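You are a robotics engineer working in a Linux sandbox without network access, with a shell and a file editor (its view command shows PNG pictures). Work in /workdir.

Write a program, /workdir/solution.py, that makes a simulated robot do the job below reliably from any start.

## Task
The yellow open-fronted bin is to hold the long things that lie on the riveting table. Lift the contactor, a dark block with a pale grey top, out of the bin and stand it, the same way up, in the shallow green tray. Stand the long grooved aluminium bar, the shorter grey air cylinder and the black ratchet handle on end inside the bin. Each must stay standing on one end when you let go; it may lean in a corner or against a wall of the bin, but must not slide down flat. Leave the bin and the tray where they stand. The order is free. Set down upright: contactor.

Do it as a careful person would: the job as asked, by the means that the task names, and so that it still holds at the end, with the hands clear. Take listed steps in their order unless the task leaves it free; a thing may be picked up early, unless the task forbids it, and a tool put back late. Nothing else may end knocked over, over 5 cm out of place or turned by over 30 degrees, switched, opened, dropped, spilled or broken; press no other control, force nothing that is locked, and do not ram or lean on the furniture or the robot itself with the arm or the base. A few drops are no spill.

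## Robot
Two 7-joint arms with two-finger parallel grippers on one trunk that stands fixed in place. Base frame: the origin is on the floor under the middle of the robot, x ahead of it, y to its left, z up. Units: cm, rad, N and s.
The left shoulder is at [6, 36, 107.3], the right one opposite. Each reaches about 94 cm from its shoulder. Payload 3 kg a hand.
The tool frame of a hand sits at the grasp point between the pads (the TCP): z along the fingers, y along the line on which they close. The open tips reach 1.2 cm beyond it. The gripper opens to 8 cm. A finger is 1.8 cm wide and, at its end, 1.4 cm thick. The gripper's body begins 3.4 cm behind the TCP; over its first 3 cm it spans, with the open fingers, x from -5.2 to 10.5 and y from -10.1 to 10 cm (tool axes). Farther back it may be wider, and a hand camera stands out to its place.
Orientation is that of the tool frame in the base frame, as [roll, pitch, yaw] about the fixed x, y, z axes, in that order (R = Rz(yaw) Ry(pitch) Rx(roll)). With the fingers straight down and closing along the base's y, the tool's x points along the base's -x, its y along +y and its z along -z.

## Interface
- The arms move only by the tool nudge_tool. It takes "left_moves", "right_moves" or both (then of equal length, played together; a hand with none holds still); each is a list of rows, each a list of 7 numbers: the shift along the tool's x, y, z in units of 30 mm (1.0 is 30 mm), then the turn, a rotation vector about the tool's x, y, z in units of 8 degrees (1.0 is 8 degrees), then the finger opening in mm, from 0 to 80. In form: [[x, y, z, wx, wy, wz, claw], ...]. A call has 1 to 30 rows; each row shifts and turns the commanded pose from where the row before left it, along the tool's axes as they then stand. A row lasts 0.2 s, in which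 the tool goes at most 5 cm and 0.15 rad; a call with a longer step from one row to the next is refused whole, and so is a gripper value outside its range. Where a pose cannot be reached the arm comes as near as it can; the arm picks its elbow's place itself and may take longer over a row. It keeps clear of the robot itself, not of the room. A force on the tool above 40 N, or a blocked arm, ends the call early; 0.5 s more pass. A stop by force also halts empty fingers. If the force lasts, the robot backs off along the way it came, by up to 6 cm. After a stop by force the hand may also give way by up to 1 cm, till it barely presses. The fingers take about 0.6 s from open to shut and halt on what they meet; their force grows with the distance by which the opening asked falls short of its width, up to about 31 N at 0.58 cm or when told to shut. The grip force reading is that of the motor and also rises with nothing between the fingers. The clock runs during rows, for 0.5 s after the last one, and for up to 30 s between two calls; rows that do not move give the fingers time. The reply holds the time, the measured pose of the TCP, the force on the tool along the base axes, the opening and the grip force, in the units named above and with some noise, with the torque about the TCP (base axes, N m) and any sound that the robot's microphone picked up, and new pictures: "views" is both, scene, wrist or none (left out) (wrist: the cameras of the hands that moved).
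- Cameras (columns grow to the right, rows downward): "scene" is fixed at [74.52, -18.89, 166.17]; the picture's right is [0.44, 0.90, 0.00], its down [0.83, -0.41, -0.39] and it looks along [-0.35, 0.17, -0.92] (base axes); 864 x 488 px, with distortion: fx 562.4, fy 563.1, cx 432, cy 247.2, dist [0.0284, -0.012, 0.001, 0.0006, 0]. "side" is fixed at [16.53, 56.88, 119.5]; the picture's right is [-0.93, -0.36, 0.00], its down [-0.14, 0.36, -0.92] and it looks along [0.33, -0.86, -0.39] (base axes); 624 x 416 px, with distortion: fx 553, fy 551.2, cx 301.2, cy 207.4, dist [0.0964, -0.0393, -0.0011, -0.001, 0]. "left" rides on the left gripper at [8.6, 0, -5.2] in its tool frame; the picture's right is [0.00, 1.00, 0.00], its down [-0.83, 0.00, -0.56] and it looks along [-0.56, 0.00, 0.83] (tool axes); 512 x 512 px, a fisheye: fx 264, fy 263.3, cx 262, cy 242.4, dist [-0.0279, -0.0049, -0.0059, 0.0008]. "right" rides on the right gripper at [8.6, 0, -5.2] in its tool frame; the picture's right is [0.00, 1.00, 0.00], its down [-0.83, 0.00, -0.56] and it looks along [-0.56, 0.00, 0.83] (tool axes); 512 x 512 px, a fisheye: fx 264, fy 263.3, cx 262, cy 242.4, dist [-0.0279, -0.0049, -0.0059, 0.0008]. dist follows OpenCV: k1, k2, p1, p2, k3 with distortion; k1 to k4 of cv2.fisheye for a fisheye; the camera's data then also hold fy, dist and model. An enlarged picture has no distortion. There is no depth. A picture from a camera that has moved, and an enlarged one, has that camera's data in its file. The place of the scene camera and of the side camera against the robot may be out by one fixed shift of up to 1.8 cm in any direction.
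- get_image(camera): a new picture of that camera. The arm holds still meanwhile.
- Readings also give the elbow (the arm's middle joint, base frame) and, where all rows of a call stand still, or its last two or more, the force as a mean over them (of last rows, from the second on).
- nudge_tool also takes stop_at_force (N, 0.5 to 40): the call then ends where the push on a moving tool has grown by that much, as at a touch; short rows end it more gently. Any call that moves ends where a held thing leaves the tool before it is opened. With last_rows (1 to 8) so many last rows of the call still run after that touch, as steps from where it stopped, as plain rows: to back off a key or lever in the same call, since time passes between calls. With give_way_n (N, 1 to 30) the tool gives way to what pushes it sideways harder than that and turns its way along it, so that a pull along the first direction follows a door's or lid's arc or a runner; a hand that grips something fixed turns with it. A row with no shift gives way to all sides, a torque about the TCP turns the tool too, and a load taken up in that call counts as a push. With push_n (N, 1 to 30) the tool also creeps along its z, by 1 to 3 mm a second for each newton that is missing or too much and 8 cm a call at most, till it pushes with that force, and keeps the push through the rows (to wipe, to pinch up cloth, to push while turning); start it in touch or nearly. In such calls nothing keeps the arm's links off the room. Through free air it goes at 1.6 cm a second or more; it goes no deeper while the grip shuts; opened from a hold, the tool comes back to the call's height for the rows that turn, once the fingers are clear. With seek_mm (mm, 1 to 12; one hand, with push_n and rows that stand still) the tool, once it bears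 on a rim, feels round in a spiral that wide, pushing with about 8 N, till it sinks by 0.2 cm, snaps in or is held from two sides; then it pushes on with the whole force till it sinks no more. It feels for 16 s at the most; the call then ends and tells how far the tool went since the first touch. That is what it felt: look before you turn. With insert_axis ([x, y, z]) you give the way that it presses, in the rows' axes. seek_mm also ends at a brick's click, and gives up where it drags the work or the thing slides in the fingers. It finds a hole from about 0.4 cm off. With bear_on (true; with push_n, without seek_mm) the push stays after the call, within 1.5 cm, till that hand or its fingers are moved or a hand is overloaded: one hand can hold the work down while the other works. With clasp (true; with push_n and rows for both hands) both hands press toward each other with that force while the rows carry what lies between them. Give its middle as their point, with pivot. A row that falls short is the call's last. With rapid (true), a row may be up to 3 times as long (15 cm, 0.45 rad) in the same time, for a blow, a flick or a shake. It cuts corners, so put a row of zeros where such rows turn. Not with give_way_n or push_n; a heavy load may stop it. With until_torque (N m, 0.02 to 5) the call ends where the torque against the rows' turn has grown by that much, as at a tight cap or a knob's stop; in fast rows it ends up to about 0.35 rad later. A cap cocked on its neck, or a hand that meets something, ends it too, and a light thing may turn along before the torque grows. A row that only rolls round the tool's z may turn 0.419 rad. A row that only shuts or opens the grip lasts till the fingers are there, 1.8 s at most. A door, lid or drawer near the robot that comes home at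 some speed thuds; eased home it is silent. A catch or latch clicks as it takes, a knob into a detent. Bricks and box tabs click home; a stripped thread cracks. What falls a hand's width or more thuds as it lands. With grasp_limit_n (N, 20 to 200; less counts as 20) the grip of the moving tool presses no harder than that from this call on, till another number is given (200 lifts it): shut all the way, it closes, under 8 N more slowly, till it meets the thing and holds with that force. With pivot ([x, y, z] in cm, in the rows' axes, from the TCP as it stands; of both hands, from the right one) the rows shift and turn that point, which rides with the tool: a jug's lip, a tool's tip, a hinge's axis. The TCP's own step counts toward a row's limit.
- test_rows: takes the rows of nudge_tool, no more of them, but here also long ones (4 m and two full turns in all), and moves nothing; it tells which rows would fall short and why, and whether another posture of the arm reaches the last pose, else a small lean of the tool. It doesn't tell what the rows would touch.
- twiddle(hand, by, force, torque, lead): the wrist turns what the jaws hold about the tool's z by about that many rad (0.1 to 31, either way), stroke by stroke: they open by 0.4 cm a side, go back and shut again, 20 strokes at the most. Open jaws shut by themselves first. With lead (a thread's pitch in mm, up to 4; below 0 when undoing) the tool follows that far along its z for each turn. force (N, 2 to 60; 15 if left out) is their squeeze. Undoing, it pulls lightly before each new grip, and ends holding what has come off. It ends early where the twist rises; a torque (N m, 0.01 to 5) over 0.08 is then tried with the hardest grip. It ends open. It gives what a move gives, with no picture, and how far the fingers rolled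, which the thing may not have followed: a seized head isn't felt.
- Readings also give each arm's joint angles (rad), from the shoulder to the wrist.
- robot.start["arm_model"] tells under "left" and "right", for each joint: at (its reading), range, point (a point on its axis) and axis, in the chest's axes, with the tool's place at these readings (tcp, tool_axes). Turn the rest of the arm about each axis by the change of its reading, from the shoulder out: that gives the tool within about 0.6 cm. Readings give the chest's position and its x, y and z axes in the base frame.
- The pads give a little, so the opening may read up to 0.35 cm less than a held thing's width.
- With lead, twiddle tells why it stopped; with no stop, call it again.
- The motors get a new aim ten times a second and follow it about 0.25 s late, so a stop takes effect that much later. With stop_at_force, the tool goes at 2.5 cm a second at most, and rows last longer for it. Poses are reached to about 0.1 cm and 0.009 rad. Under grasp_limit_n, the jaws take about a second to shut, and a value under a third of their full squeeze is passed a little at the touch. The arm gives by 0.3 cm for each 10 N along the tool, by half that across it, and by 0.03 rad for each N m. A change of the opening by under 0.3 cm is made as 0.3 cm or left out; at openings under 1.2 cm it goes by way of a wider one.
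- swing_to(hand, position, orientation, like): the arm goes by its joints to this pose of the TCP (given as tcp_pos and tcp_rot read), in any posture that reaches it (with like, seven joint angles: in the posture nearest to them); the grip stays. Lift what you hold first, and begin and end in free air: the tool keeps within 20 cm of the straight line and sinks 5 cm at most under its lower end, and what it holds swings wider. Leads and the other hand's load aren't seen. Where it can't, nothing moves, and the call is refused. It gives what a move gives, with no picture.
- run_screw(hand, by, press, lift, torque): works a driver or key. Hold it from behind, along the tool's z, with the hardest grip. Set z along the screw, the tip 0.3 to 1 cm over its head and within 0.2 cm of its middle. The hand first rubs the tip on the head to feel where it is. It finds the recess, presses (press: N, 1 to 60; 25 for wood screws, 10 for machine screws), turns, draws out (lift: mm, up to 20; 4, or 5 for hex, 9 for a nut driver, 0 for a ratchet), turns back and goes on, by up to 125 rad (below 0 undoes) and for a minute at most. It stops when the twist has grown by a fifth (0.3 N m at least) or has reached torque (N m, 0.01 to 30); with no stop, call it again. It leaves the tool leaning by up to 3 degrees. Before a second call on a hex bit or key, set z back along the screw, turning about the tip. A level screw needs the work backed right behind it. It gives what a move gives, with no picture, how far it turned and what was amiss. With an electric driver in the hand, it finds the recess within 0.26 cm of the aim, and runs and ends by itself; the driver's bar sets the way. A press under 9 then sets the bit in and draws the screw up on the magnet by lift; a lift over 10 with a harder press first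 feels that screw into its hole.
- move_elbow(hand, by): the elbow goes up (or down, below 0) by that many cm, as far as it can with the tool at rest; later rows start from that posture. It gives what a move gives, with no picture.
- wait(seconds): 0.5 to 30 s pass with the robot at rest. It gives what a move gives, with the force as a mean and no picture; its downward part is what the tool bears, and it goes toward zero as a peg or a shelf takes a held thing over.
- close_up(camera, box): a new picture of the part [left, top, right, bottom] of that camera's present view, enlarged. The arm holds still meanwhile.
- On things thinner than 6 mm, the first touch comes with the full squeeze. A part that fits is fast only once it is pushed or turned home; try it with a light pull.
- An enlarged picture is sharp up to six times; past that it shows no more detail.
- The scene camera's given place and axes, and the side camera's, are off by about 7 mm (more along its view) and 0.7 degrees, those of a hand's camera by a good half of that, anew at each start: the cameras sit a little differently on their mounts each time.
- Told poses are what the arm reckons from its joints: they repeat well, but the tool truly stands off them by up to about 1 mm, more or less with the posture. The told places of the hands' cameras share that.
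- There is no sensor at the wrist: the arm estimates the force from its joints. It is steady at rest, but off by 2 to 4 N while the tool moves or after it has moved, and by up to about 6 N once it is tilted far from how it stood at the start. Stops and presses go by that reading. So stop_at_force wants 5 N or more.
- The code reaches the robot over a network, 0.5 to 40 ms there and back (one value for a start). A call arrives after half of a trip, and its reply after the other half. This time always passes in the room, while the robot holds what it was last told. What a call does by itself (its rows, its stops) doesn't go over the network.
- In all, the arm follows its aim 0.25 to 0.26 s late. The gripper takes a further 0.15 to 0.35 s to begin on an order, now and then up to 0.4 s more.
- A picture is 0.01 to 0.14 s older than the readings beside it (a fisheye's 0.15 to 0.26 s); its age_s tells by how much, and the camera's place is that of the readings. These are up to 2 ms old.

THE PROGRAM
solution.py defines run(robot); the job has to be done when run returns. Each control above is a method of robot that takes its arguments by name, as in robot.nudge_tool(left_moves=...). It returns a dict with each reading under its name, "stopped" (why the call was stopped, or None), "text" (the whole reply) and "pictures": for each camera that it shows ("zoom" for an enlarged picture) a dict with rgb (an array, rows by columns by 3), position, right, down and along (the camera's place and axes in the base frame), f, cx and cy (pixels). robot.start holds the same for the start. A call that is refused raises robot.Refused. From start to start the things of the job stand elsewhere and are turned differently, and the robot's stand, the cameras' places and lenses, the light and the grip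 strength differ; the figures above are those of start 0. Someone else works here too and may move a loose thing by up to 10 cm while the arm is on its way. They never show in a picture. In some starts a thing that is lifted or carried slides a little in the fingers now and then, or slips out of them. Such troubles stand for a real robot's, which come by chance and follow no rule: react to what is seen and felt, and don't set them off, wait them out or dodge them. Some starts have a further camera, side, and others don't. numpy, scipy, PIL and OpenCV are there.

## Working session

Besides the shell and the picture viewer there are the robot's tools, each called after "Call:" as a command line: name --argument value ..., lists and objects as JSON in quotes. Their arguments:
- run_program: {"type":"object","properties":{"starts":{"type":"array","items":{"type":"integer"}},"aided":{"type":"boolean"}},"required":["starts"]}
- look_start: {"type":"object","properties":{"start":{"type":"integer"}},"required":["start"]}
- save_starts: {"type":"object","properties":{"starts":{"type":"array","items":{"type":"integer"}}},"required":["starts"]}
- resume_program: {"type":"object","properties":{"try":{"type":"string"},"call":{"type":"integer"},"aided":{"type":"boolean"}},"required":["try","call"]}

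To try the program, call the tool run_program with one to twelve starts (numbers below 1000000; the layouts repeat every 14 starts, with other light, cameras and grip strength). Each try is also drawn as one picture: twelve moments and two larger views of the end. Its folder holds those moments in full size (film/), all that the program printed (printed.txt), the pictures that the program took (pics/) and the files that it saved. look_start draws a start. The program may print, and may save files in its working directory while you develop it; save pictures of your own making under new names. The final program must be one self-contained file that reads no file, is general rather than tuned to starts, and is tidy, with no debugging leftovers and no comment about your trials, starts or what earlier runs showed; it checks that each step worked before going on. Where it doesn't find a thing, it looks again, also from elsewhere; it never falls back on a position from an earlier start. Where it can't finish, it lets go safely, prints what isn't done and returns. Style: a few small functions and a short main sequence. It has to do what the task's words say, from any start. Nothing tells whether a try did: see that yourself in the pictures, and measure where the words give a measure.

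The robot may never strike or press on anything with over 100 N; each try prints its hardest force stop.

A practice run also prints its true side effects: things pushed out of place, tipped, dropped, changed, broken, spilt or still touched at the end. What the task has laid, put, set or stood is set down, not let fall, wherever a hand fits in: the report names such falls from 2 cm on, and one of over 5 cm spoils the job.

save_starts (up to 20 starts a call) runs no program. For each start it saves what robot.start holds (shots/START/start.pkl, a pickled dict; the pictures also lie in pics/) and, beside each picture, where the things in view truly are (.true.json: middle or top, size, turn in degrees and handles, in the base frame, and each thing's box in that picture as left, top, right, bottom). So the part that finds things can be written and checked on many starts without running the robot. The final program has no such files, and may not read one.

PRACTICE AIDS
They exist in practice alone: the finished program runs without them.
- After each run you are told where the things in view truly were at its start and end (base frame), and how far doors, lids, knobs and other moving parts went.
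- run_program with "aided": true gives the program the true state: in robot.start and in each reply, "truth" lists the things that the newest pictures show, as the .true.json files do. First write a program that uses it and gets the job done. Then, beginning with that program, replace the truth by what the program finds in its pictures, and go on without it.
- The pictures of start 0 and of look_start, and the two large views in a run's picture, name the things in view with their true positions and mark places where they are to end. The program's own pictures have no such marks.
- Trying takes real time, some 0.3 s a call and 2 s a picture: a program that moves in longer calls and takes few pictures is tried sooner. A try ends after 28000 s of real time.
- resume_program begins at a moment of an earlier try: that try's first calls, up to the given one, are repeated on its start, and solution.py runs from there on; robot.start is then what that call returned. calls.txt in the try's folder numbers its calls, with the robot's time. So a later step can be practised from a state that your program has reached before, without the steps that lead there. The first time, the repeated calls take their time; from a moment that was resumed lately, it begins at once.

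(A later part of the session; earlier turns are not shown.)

View /workdir/v/scenes0.png

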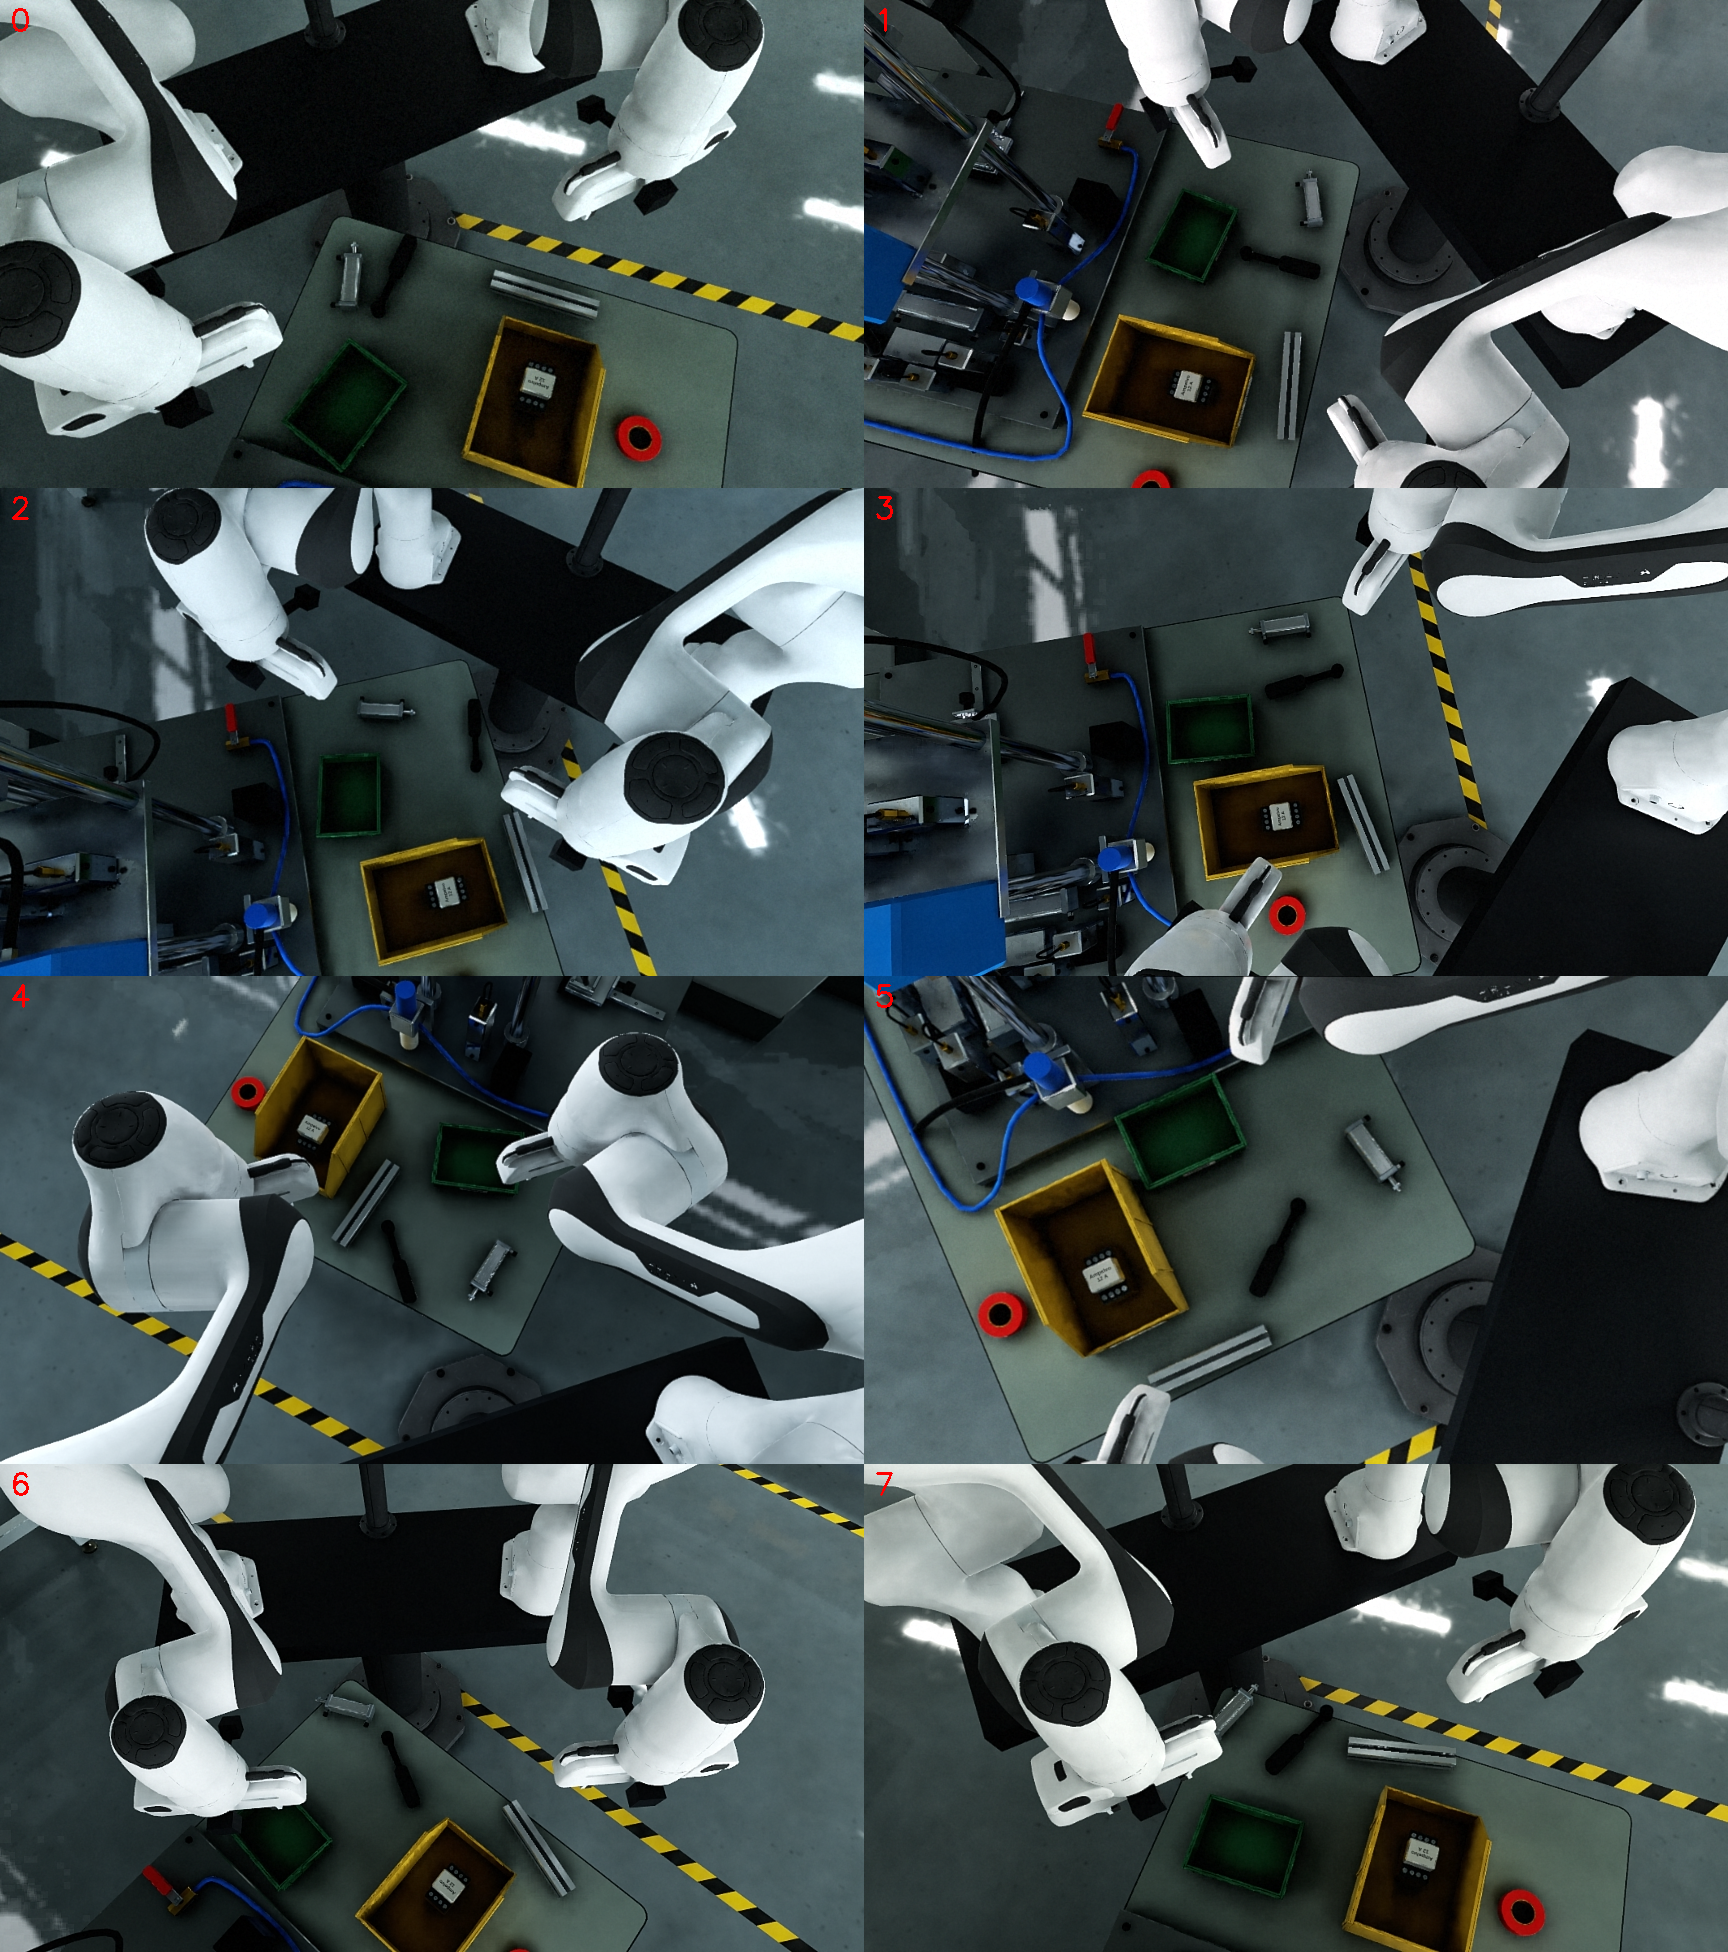

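View /workdir/v/scenes1.png

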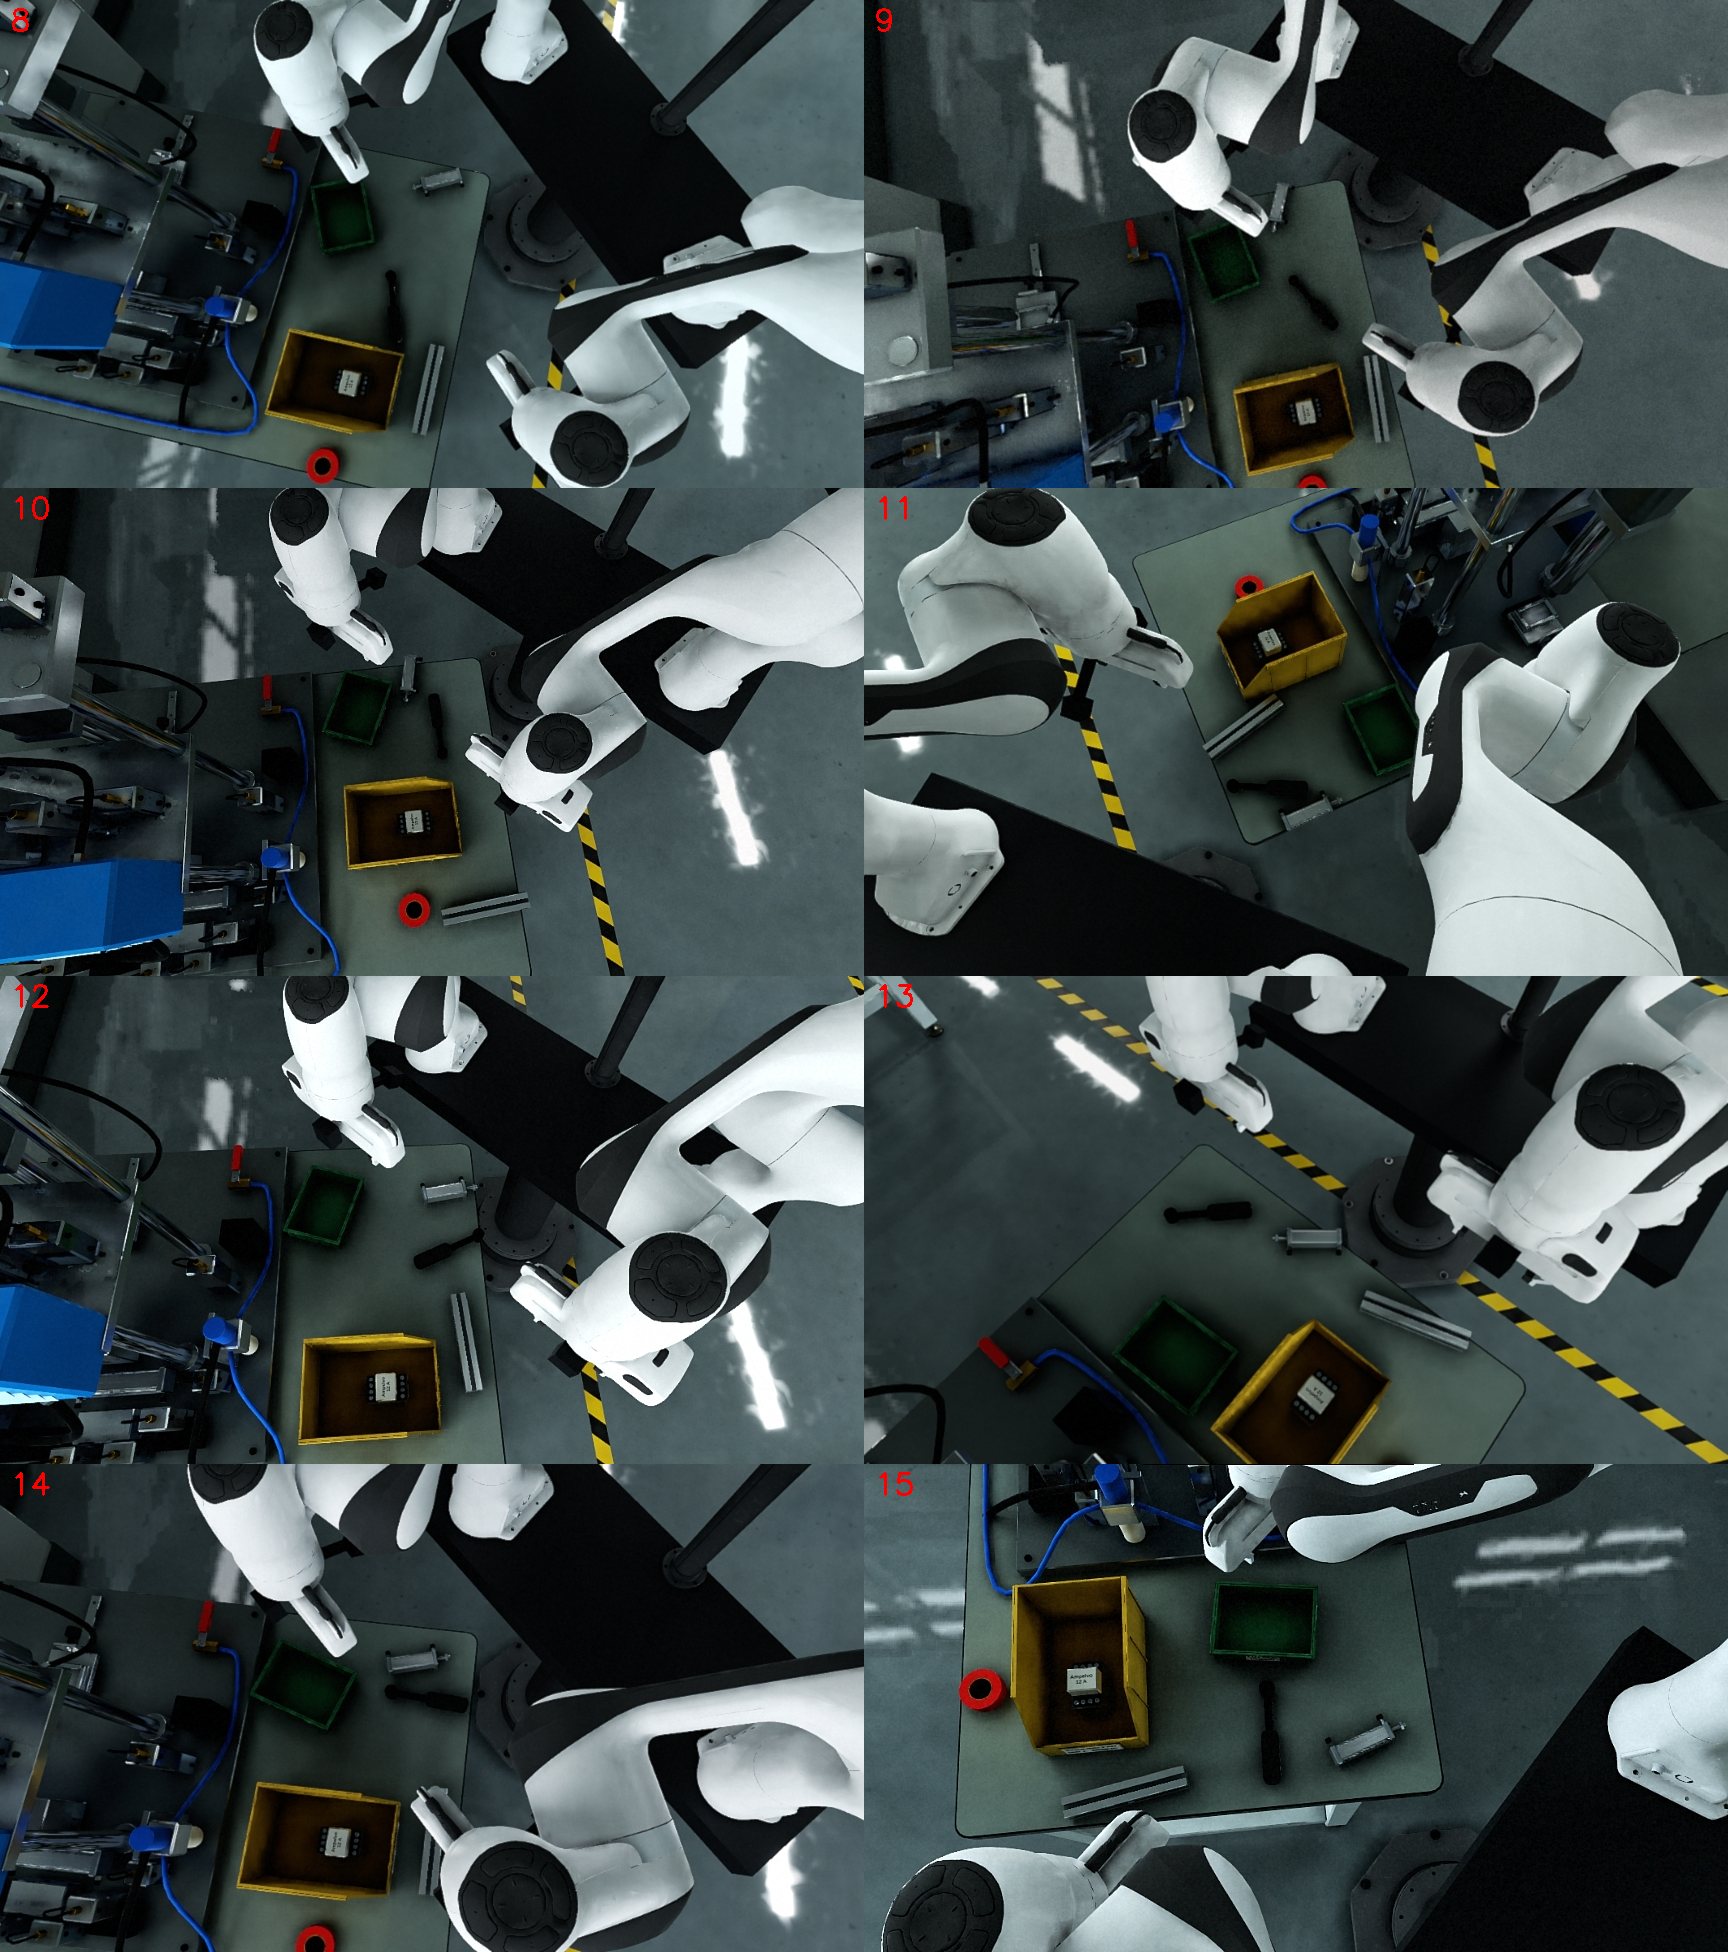

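```bash
cd /workdir; cat > lib0.py <<'E'
import numpy as np, cv2, pickle
from scipy.spatial.transform import Rotation as Rot
def project(cam, P):
    P=np.asarray(P,float)
    M=np.array([cam['right'],cam['down'],cam['along']],float)
    q=(P-np.asarray(cam['position']))@M.T
    x,y,z=q[...,0],q[...,1],q[...,2]
    d=cam.get('dist'); fy=cam.get('fy',cam['f'])
    if cam.get('model')=='fisheye':
        r=np.hypot(x,y); t=np.arctan2(r,z); t2=t*t
        td=t*(1+t2*(d[0]+t2*(d[1]+t2*(d[2]+t2*d[3]))))
        s=td/np.maximum(r,1e-9); u,v=x*s,y*s
    else:
        u,v=x/z,y/z
        if d is not None:
            r2=u*u+v*v; k=1+r2*(d[0]+r2*(d[1]+r2*d[4]))
            u,v=u*k+2*d[2]*u*v+d[3]*(r2+2*u*u), v*k+d[2]*(r2+2*v*v)+2*d[3]*u*v
    return np.stack([cam['f']*u+cam['cx'],fy*v+cam['cy']],-1)
def pose(rd,h):
    return np.array(rd[h+'_tcp_pos']), Rot.from_euler('xyz',rd[h+'_tcp_rot']).as_matrix()
def rows_to(p0,R0,p1,R1,gap,v=4.0,w=0.13):
    rv=Rot.from_matrix(R0.T@R1).as_rotvec()
    n=max(1,int(np.ceil(max(np.linalg.norm(p1-p0)/v,np.linalg.norm(rv)/w))))
    rows=[]
    for i in range(n):
        R=R0@Rot.from_rotvec(rv*i/n).as_matrix()
        rows.append([*(R.T@(p1-p0)/n/3),*(np.degrees(rv/n)/8),gap])
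    return [[float(x) for x in r] for r in rows]
def down(yaw,tilt=0):
    return Rot.from_euler('z',yaw,degrees=True).as_matrix()@np.diag([-1.,1,-1])@Rot.from_euler('y',tilt,degrees=True).as_matrix()
class B:
    def __init__(s,robot): s.r=robot; s.rd=robot.start; s.n=0
    def go(s,h,p,R,gap=80,v=4.0,w=0.13,**k):
        rows=rows_to(*pose(s.rd,h),np.array(p,float),R,gap,v,w)
        for i in range(0,len(rows),30):
            s.rd=s.r.nudge_tool(**{h+'_moves':rows[i:i+30]},**k)
            if s.rd['stopped']: print('STOP',s.rd['stopped']); break
        q,Q=pose(s.rd,h)
        print(h,'err',np.round(q-p,2),round(Rot.from_matrix(Q.T@R).magnitude(),3),s.rd[h+'_joint angles'],s.rd[h+'_contact_force'],s.rd[h+'_finger_gap'],s.rd['time'])
    def zoom(s,cam,c,P,half):
        u=project(c,P); H,W=c['rgb'].shape[:2]
        u=np.clip(u,half,[W-half,H-half])
        r=s.r.close_up(camera=cam,box=[int(u[0]-half),int(u[1]-half),int(u[0]+half),int(u[1]+half)])
        return r['pictures']['zoom']
E
cat lib0.py > solution.py; cat >> solution.py <<'E'
def run(robot):
    b=B(robot)
    print(robot.start.keys())
    T={t['name']:t for t in robot.start['truth']}
    pics=robot.start['pictures']
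    for cam in ('scene','side'):
        for n,half in (('air cylinder',45),('ratchet handle',55),('profile offcut',85),('contactor',45),('stacking bin',110),('finished parts tray',70)):
            z=b.zoom(cam,pics[cam],T[n]['centre'],half)
            print(cam,n,{k:(v.shape if k=='rgb' else v) for k,v in z.items()})
    z=b.zoom('side',pics['side'],[53.8,-37,112],60)
    print(robot.test_rows(left_moves=[[0,0,0,0,0,20,80],[-30,0,0,0,0,0,80]]))
    b.go('left',[45,30,100],down(0))
    b.go('right',[40,-14,88],down(0),views='both')
    print(b.rd['text'])
    b.go('right',[40,-14,88],down(-30,-35),views='both')
    r=robot.get_image(camera='right'); c=r['pictures']['right']
    print(r.keys())
    for n in ('air cylinder','ratchet handle'):
        z=b.zoom('right',c,T[n]['centre'],120)
        print({k:(v.shape if k=='rgb' else v) for k,v in z.items()})
    z=b.zoom('side',pics['side'],[40,-14,95],110)
    b.go('right',[40,-14,88],down(70,0),views='both')
    z=b.zoom('side',pics['side'],[40,-14,95],110)
    b.go('right',[40,-14,88],down(-20,0),views='both')
    z=b.zoom('side',pics['side'],[40,-14,95],110)
E
```

```text
(no output)
```

Call:
run_program --starts '[0]' --aided true

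```text
start 0: the program ran to its end; ended at 14 s after 25 calls; force stops 0; side effects: none; picture: runs/002_start0/film.png
truly, at the start (base frame, cm): contactor middle [68.4, 0.5, 79.0], turned -135.0 degrees; done tray top [57.3, -26.3, 75.3], turned -63.0 degrees; air cylinder middle [37.8, -17.1, 76.3], turned 151.0 degrees; bin top [69.8, -0.9, 75.4], turned -135.0 degrees; profile offcut middle [56.0, 10.1, 76.5], turned -135.0 degrees; ratchet handle middle [41.1, -10.7, 76.1], turned -49.0 degrees; spin riveter air valve middle [64.1, -46.2, 81.1], turned to 0.0 degrees (shut 0.0, open 90.0); finished parts tray middle [57.3, -26.3, 76.8], turned -63.0 degrees; stacking bin middle [69.8, -0.9, 81.2], turned -135.0 degrees; insulating tape middle [81.8, 11.1, 75.9], turned -135.0 degrees; spin riveter peening head middle [89.8, -53.0, 98.9], slid to 0.0 (shut 0.0, open 6.0)
truly, at the end (base frame, cm): contactor middle [68.4, 0.5, 79.0], turned -135.0 degrees; done tray top [57.3, -26.3, 75.3], turned -63.0 degrees; air cylinder middle [37.8, -17.1, 76.3], turned 151.0 degrees; bin top [69.8, -0.9, 75.4], turned -135.0 degrees; profile offcut middle [56.0, 10.1, 76.5], turned -135.0 degrees; ratchet handle middle [41.1, -10.7, 76.1], turned -49.0 degrees; finished parts tray middle [57.3, -26.3, 76.8], turned -63.0 degrees; stacking bin middle [69.8, -0.9, 81.2], turned -135.0 degrees; spin riveter air valve middle [64.1, -46.2, 81.1], turned to 0.0 degrees (shut 0.0, open 90.0)
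truly, parts that move: spin riveter air valve turns from 0 (shut) to 90 (open) degrees: 0 at the start, 0 to 0 on the way, 0 at the end; spin riveter peening head slides from 0 (shut) to 60 (open) mm: 0 at the start, 0 to 0 on the way, 0 at the end
'name': 'finished parts tray', 'centre': [57.3, -26.3, 76.8], 'size': [15.2, 11.2, 3.7], 'yaw': -63.0, 'tilt': 0, 'foot_top_z': [75.0, 78.7]}, {'name': 'stacking bin', 'centre': [69.8, -0.9, 81.2], 'size': [15.2, 22.0, 12.5], 'yaw': -135.0, 'tilt': 0, 'foot_top_z': [75.0, 87.5]}, {'name': 'insulating tape', 'centre': [81.8, 11.1, 75.9], 'size': [6.2, 6.2, 1.8], 'yaw': -135.0, 'tilt': 0, 'foot_top_z': [75.0, 76.8]}, {'name': 'spin riveter peening head', 'centre': [89.8, -53.0, 98.9], 'moves': 'slides', 'axis': [0.0, 0.0, -1.0], 'now': 0.0, 'shut_open': [0.0, 6.0]}], 'pictures': {}}
left err [-0.05  0.02  0.03] 0.005 [0.157, -0.372, -0.007, 2.66, -0.002, 0.85, 0.15] [0.7, 0.0, 0.0] 8.01 1.9
right err [-0.05  0.1   0.03] 0.001 [0.218, -0.045, 0.365, 2.712, 0.033, 0.471, 0.553] [0.2, -0.9, 1.1] 8.01 4.4
time: 4.4
left_tcp_pos: [45.07, 30.02, 100.03]
left_tcp_rot: [3.14, 0.002, 3.14]
left_contact_force: [0.6, 0.4, 0.6]
left_ft_torque: [-0.02, -0.06, 0.09]
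left_finger_gap: 8.01
left_grasp_force: 0.1
left_joint angles: [0.157, -0.368, -0.003, 2.656, -0.003, 0.852, 0.155]
left_elbow: [2.41, 36.6, 139.8]
right_tcp_pos: [39.95, -13.9, 88.03]
right_tcp_rot: [-3.141, 0.0, -3.141]
right_contact_force: [0.2, -0.9, 1.1]
right_ft_torque: [0.19, -0.08, -0.04]
right_finger_gap: 8.01
right_grasp_force: 0.0
right_joint angles: [0.218, -0.045, 0.365, 2.712, 0.033, 0.471, 0.553]
right_elbow: [11.51, -31.79, 139.2]
right joints allow a turn about the tool's z of: [1.396, -4.189]
chest position: [0.0, 0.01, 107.3]
chest axes: [[1.0, 0.0001, -0.0001], [-0.0001, 1.0, 0.0], [0.0001, 0.0, 1.0]]
right err [ 0.05 -0.1  -0.07] 0.007 [-0.733, -0.654, 1.679, 2.826, 0.208, 0.195, 1.316] [-1.7, -2.5, 1.3] 8.01 7.4
dict_keys(['stopped', 'text', 'taken', 'truth', 'pictures'])
{'position': array([31.33, -9.03, 87.18]), 'right': array([0.5041, 0.8636, 0.0053]), 'down': array([ 0.305 , -0.1839,  0.9344]), 'along': array([ 0.808 , -0.4695, -0.3561]), 'f': 209.2, 'cx': 448.5, 'cy': 448.5, 'age_s': 0.235, 'rgb': (512, 512, 3)}
{'position': array([31.32, -9.03, 87.18]), 'right': array([0.5037, 0.8638, 0.0051]), 'down': array([ 0.3052, -0.1836,  0.9344]), 'along': array([ 0.8081, -0.4692, -0.3561]), 'f': 206.0, 'cx': 70.1, 'cy': 441.5, 'age_s': 0.231, 'rgb': (512, 512, 3)}
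right err [-0.09  0.09  0.09] 0.01 [-0.152, -0.058, 0.745, 2.71, 0.079, 0.478, -0.707] [0.0, -0.2, 0.0] 8.01 11.0
right err [ 0.07 -0.05 -0.04] 0.007 [-0.211, -0.056, 0.799, 2.712, 0.093, 0.466, 0.862] [-0.3, -1.9, -0.7] 8.01 14.3
```

```bash
cd /workdir; ls runs/002_start0 runs/002_start0/pics runs/002_start0/film; grep -v "^{\|^scene\|^side" runs/002_start0/printed.txt | cut -c1-300 | head; grep "'stopped'" runs/002_start0/printed.txt | cut -c1-900;  head -3 runs/002_start0/printed.txt | cut -c1-600; cut -c1-150 runs/002_start0/calls.txt
cat > mont.py <<'E'
import sys,cv2,numpy as np
def mont(ims,out,cols=3,w=560,gamma=0.6):
    T=[]
    for im in ims:
        if isinstance(im,str): im=cv2.imread(im)
        h=int(im.shape[0]*w/im.shape[1]); im=cv2.resize(im,(w,h),interpolation=cv2.INTER_CUBIC if im.shape[1]<w else cv2.INTER_AREA)
        T.append((255*(im/255.)**gamma).astype(np.uint8))
    while len(T)%cols: T.append(np.zeros_like(T[0]))
    R=[]
    for i in range(0,len(T),cols):
        H=max(t.shape[0] for t in T[i:i+cols])
        R.append(np.hstack([np.pad(t,((0,H-t.shape[0]),(0,0),(0,0))) for t in T[i:i+cols]]))
    cv2.imwrite(out,np.vstack(R))
if __name__=='__main__':
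    mont(sys.argv[4:],sys.argv[1],int(sys.argv[2]),int(sys.argv[3]))
E
python3 mont.py v/a.png 3 512 $(ls runs/002_start0/pics/*zoom*.png | head -12)
```

```text
runs/002_start0:
calls.txt
film
film.png
pics
printed.txt
solution.py

runs/002_start0/film:
00_0s.png
01_0s.png
02_4s.png
03_4s.png
04_7s.png
05_7s.png
06_11s.png
07_11s.png
08_14s.png
09_14s.png
10_14s.png
11_14s.png

runs/002_start0/pics:
000_left.json
000_left.png
000_right.json
000_right.png
000_scene.json
000_scene.png
000_side.json
000_side.png
001_zoom.json
001_zoom.png
002_zoom.json
002_zoom.png
003_zoom.json
003_zoom.png
004_zoom.json
004_zoom.png
005_zoom.json
005_zoom.png
006_zoom.json
006_zoom.png
007_zoom.json
007_zoom.png
008_zoom.json
008_zoom.png
009_zoom.json
009_zoom.png
010_zoom.json
010_zoom.png
011_zoom.json
011_zoom.png
012_zoom.json
012_zoom.png
013_zoom.json
013_zoom.png
016_right.json
016_right.png
016_scene.json
016_scene.png
017_right.json
017_right.png
017_scene.json
017_scene.png
018_right.json
018_right.png
019_zoom.json
019_zoom.png
020_zoom.json
020_zoom.png
021_zoom.json
021_zoom.png
022_right.json
022_right.png
022_scene.json
022_scene.png
023_zoom.json
023_zoom.png
024_right.json
024_right.png
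024_scene.json
024_scene.png
025_zoom.json
025_zoom.png
dict_keys(['stopped', 'text', 'time', 'left_tcp_pos', 'left_tcp_rot', 'left_contact_force', 'left_ft_torque', 'left_finger_gap', 'left_grasp_force', 'left_joint angles', 'left_elbow', 'right_tcp_pos', 'right_tcp_rot', 'right_contact_force', 'right_ft_torque', 'right_finger_gap', 'right_grasp_force',
left err [-0.05  0.02  0.03] 0.005 [0.157, -0.372, -0.007, 2.66, -0.002, 0.85, 0.15] [0.7, 0.0, 0.0] 8.01 1.9
right err [-0.05  0.1   0.03] 0.001 [0.218, -0.045, 0.365, 2.712, 0.033, 0.471, 0.553] [0.2, -0.9, 1.1] 8.01 4.4
time: 4.4
left_tcp_pos: [45.07, 30.02, 100.03]
left_tcp_rot: [3.14, 0.002, 3.14]
left_contact_force: [0.6, 0.4, 0.6]
left_ft_torque: [-0.02, -0.06, 0.09]
left_finger_gap: 8.01
left_grasp_force: 0.1
dict_keys(['stopped', 'text', 'time', 'left_tcp_pos', 'left_tcp_rot', 'left_contact_force', 'left_ft_torque', 'left_finger_gap', 'left_grasp_force', 'left_joint angles', 'left_elbow', 'right_tcp_pos', 'right_tcp_rot', 'right_contact_force', 'right_ft_torque', 'right_finger_gap', 'right_grasp_force', 'right_joint angles', 'right_elbow', 'chest position', 'chest axes', 'truth', 'pictures', 'arm_model'])
{'stopped': None, 'text': "left hand would fall short: row 2 (row 2: the arm would meet the robot's body; short by 23.0 cm and 0.0 rad; another posture of the arm reaches the last pose)", 'left hand would fall short': "row 2 (row 2: the arm would meet the robot's body; short by 23.0 cm and 0.0 rad; another posture of the arm reaches the last pose)", 'truth': [{'name': 'contactor', 'centre': [68.4, 0.5, 79.0], 'size': [4.4, 7.2, 7.2], 'yaw': -135.0, 'tilt': 0, 'foot_top_z': [75.4, 82.6]}, {'name': 'done tray', 'top': [57.3, -26.3, 75.3], 'size': [14.4, 10.4], 'yaw': -63.0}, {'name': 'air cylinder', 'centre': [37.8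, -17.1, 76.3], 'size': [12.0, 2.7, 2.7], 'yaw': 151.0, 'tilt': 0, 'foot_top_z': [75.0, 77.7]}, {'name': 'bin', 'top': [69.8, -0.9, 75.4], 'size': [13.2, 12.0], 'yaw': -135.0}, {'name': 'profile offcut', 'centre': [56.0, 10.1, 76.5], 'size': [17.8, 3.0, 3.0], 'yaw': -135.0, 'tilt
dict_keys(['stopped', 'text', 'taken', 'truth', 'pictures'])
dict_keys(['stopped', 'text', 'time', 'left_tcp_pos', 'left_tcp_rot', 'left_contact_force', 'left_ft_torque', 'left_finger_gap', 'left_grasp_force', 'left_joint angles', 'left_elbow', 'right_tcp_pos', 'right_tcp_rot', 'right_contact_force', 'right_ft_torque', 'right_finger_gap', 'right_grasp_force', 'right_joint angles', 'right_elbow', 'chest position', 'chest axes', 'truth', 'pictures', 'arm_model'])
scene air cylinder {'position': array([ 74.52, -18.89, 166.17]), 'right': array([0.4421, 0.897 , 0.    ]), 'down': array([ 0.8251, -0.4066, -0.3923]), 'along': array([-0.3519,  0.1734, -0.9198]), 'f': 3045.7, 'cx': 897.0, 'cy': 109.0, 'age_s': 0.085, 'rgb': (486, 864, 3)}
scene ratchet handle {'position': array([ 74.52, -18.89, 166.17]), 'right': array([0.4421, 0.897 , 0.    ]), 'down': array([ 0.8251, -0.4066, -0.3923]), 'along': array([-0.3519,  0.1734, -0.9198]), 'f': 2493.1, 'cx': 626.9, 'cy': 129.0, 'age_s': 0.092, 'rgb': (486, 864, 3)}
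1 0.1 s close_up
2 0.1 s close_up
3 0.1 s close_up
4 0.2 s close_up
5 0.2 s close_up
6 0.2 s close_up
7 0.3 s close_up
8 0.3 s close_up
9 0.3 s close_up
10 0.3 s close_up
11 0.3 s close_up
12 0.4 s close_up
13 0.4 s close_up
14 0.4 s test_rows
15 1.9 s nudge_tool
16 4.4 s nudge_tool
17 7.4 s nudge_tool
18 7.4 s get_image
19 7.4 s close_up
20 7.5 s close_up
21 7.5 s close_up
22 11.0 s nudge_tool
23 11.1 s close_up
24 14.3 s nudge_tool
25 14.3 s close_up
```

View /workdir/v/a.png

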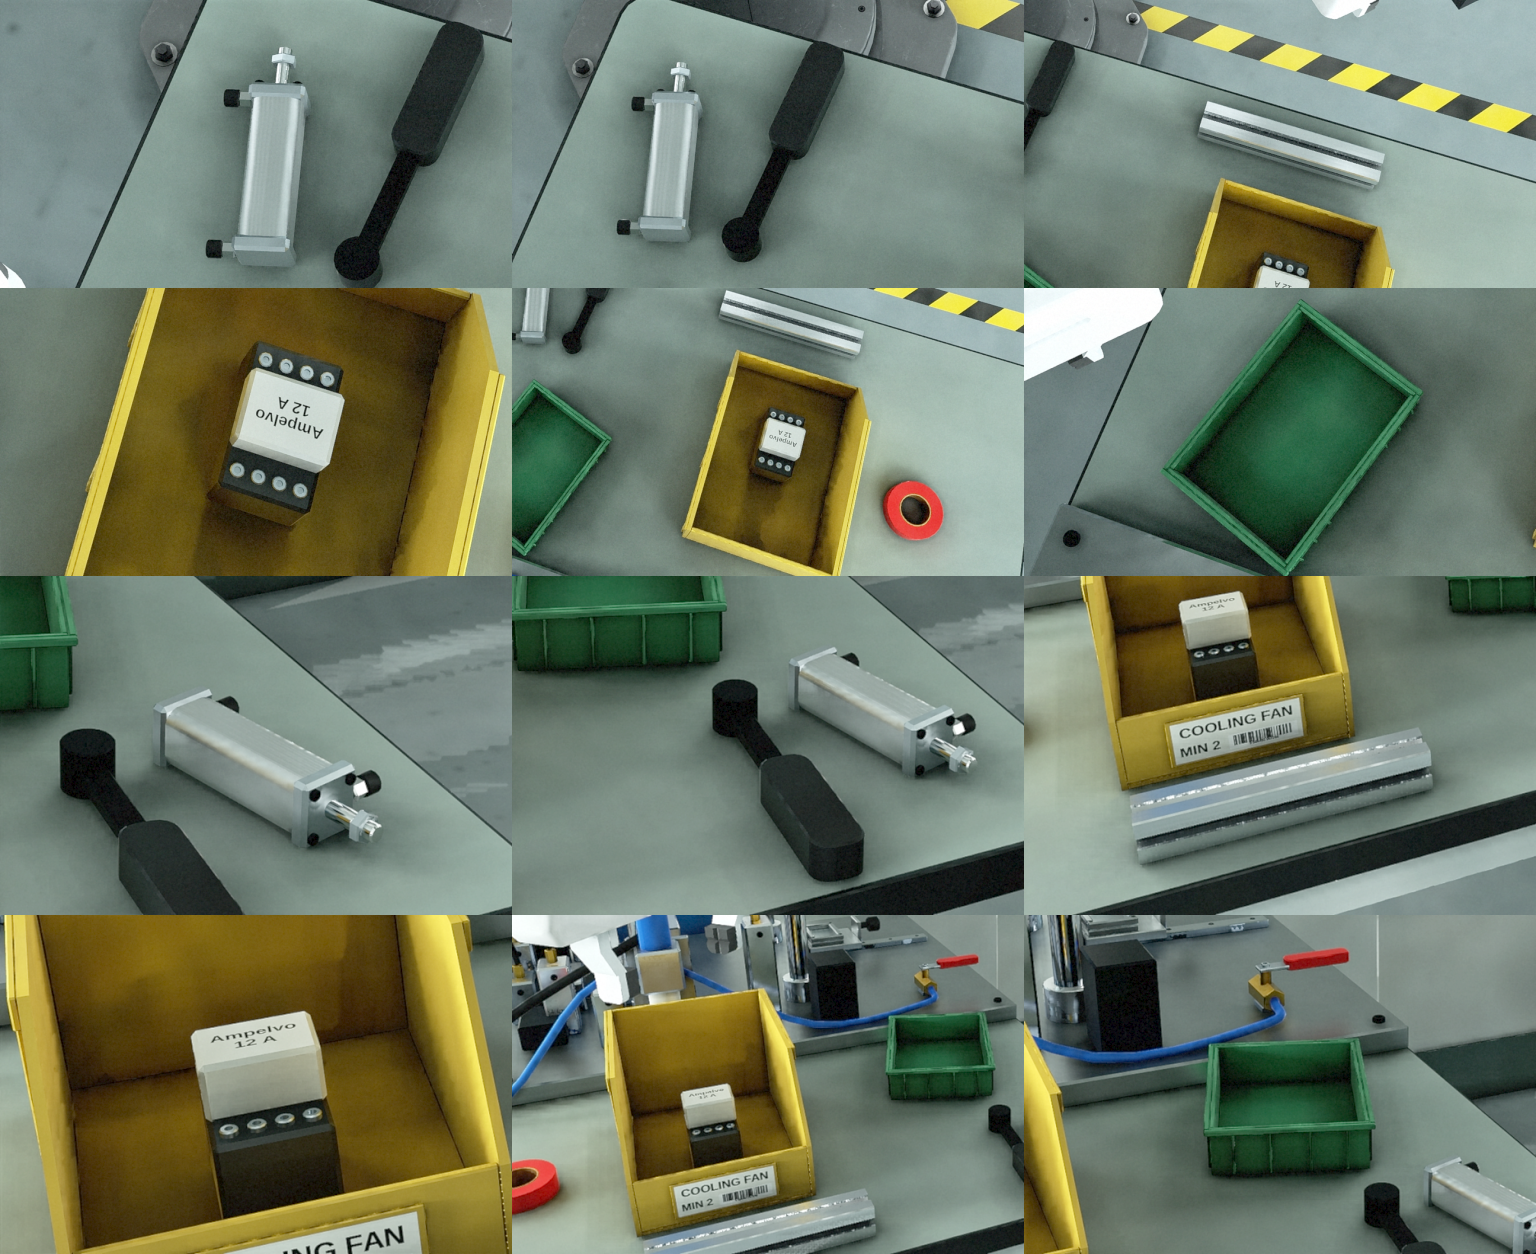

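```bash
cd /workdir; P=runs/002_start0/pics; python3 mont.py v/a.png 3 560 $P/013_zoom.png $P/021_zoom.png $P/023_zoom.png $P/025_zoom.png $P/016_right.png $P/018_right.png $P/019_zoom.png $P/020_zoom.png $P/022_right.png
```

```text
(no output)
```

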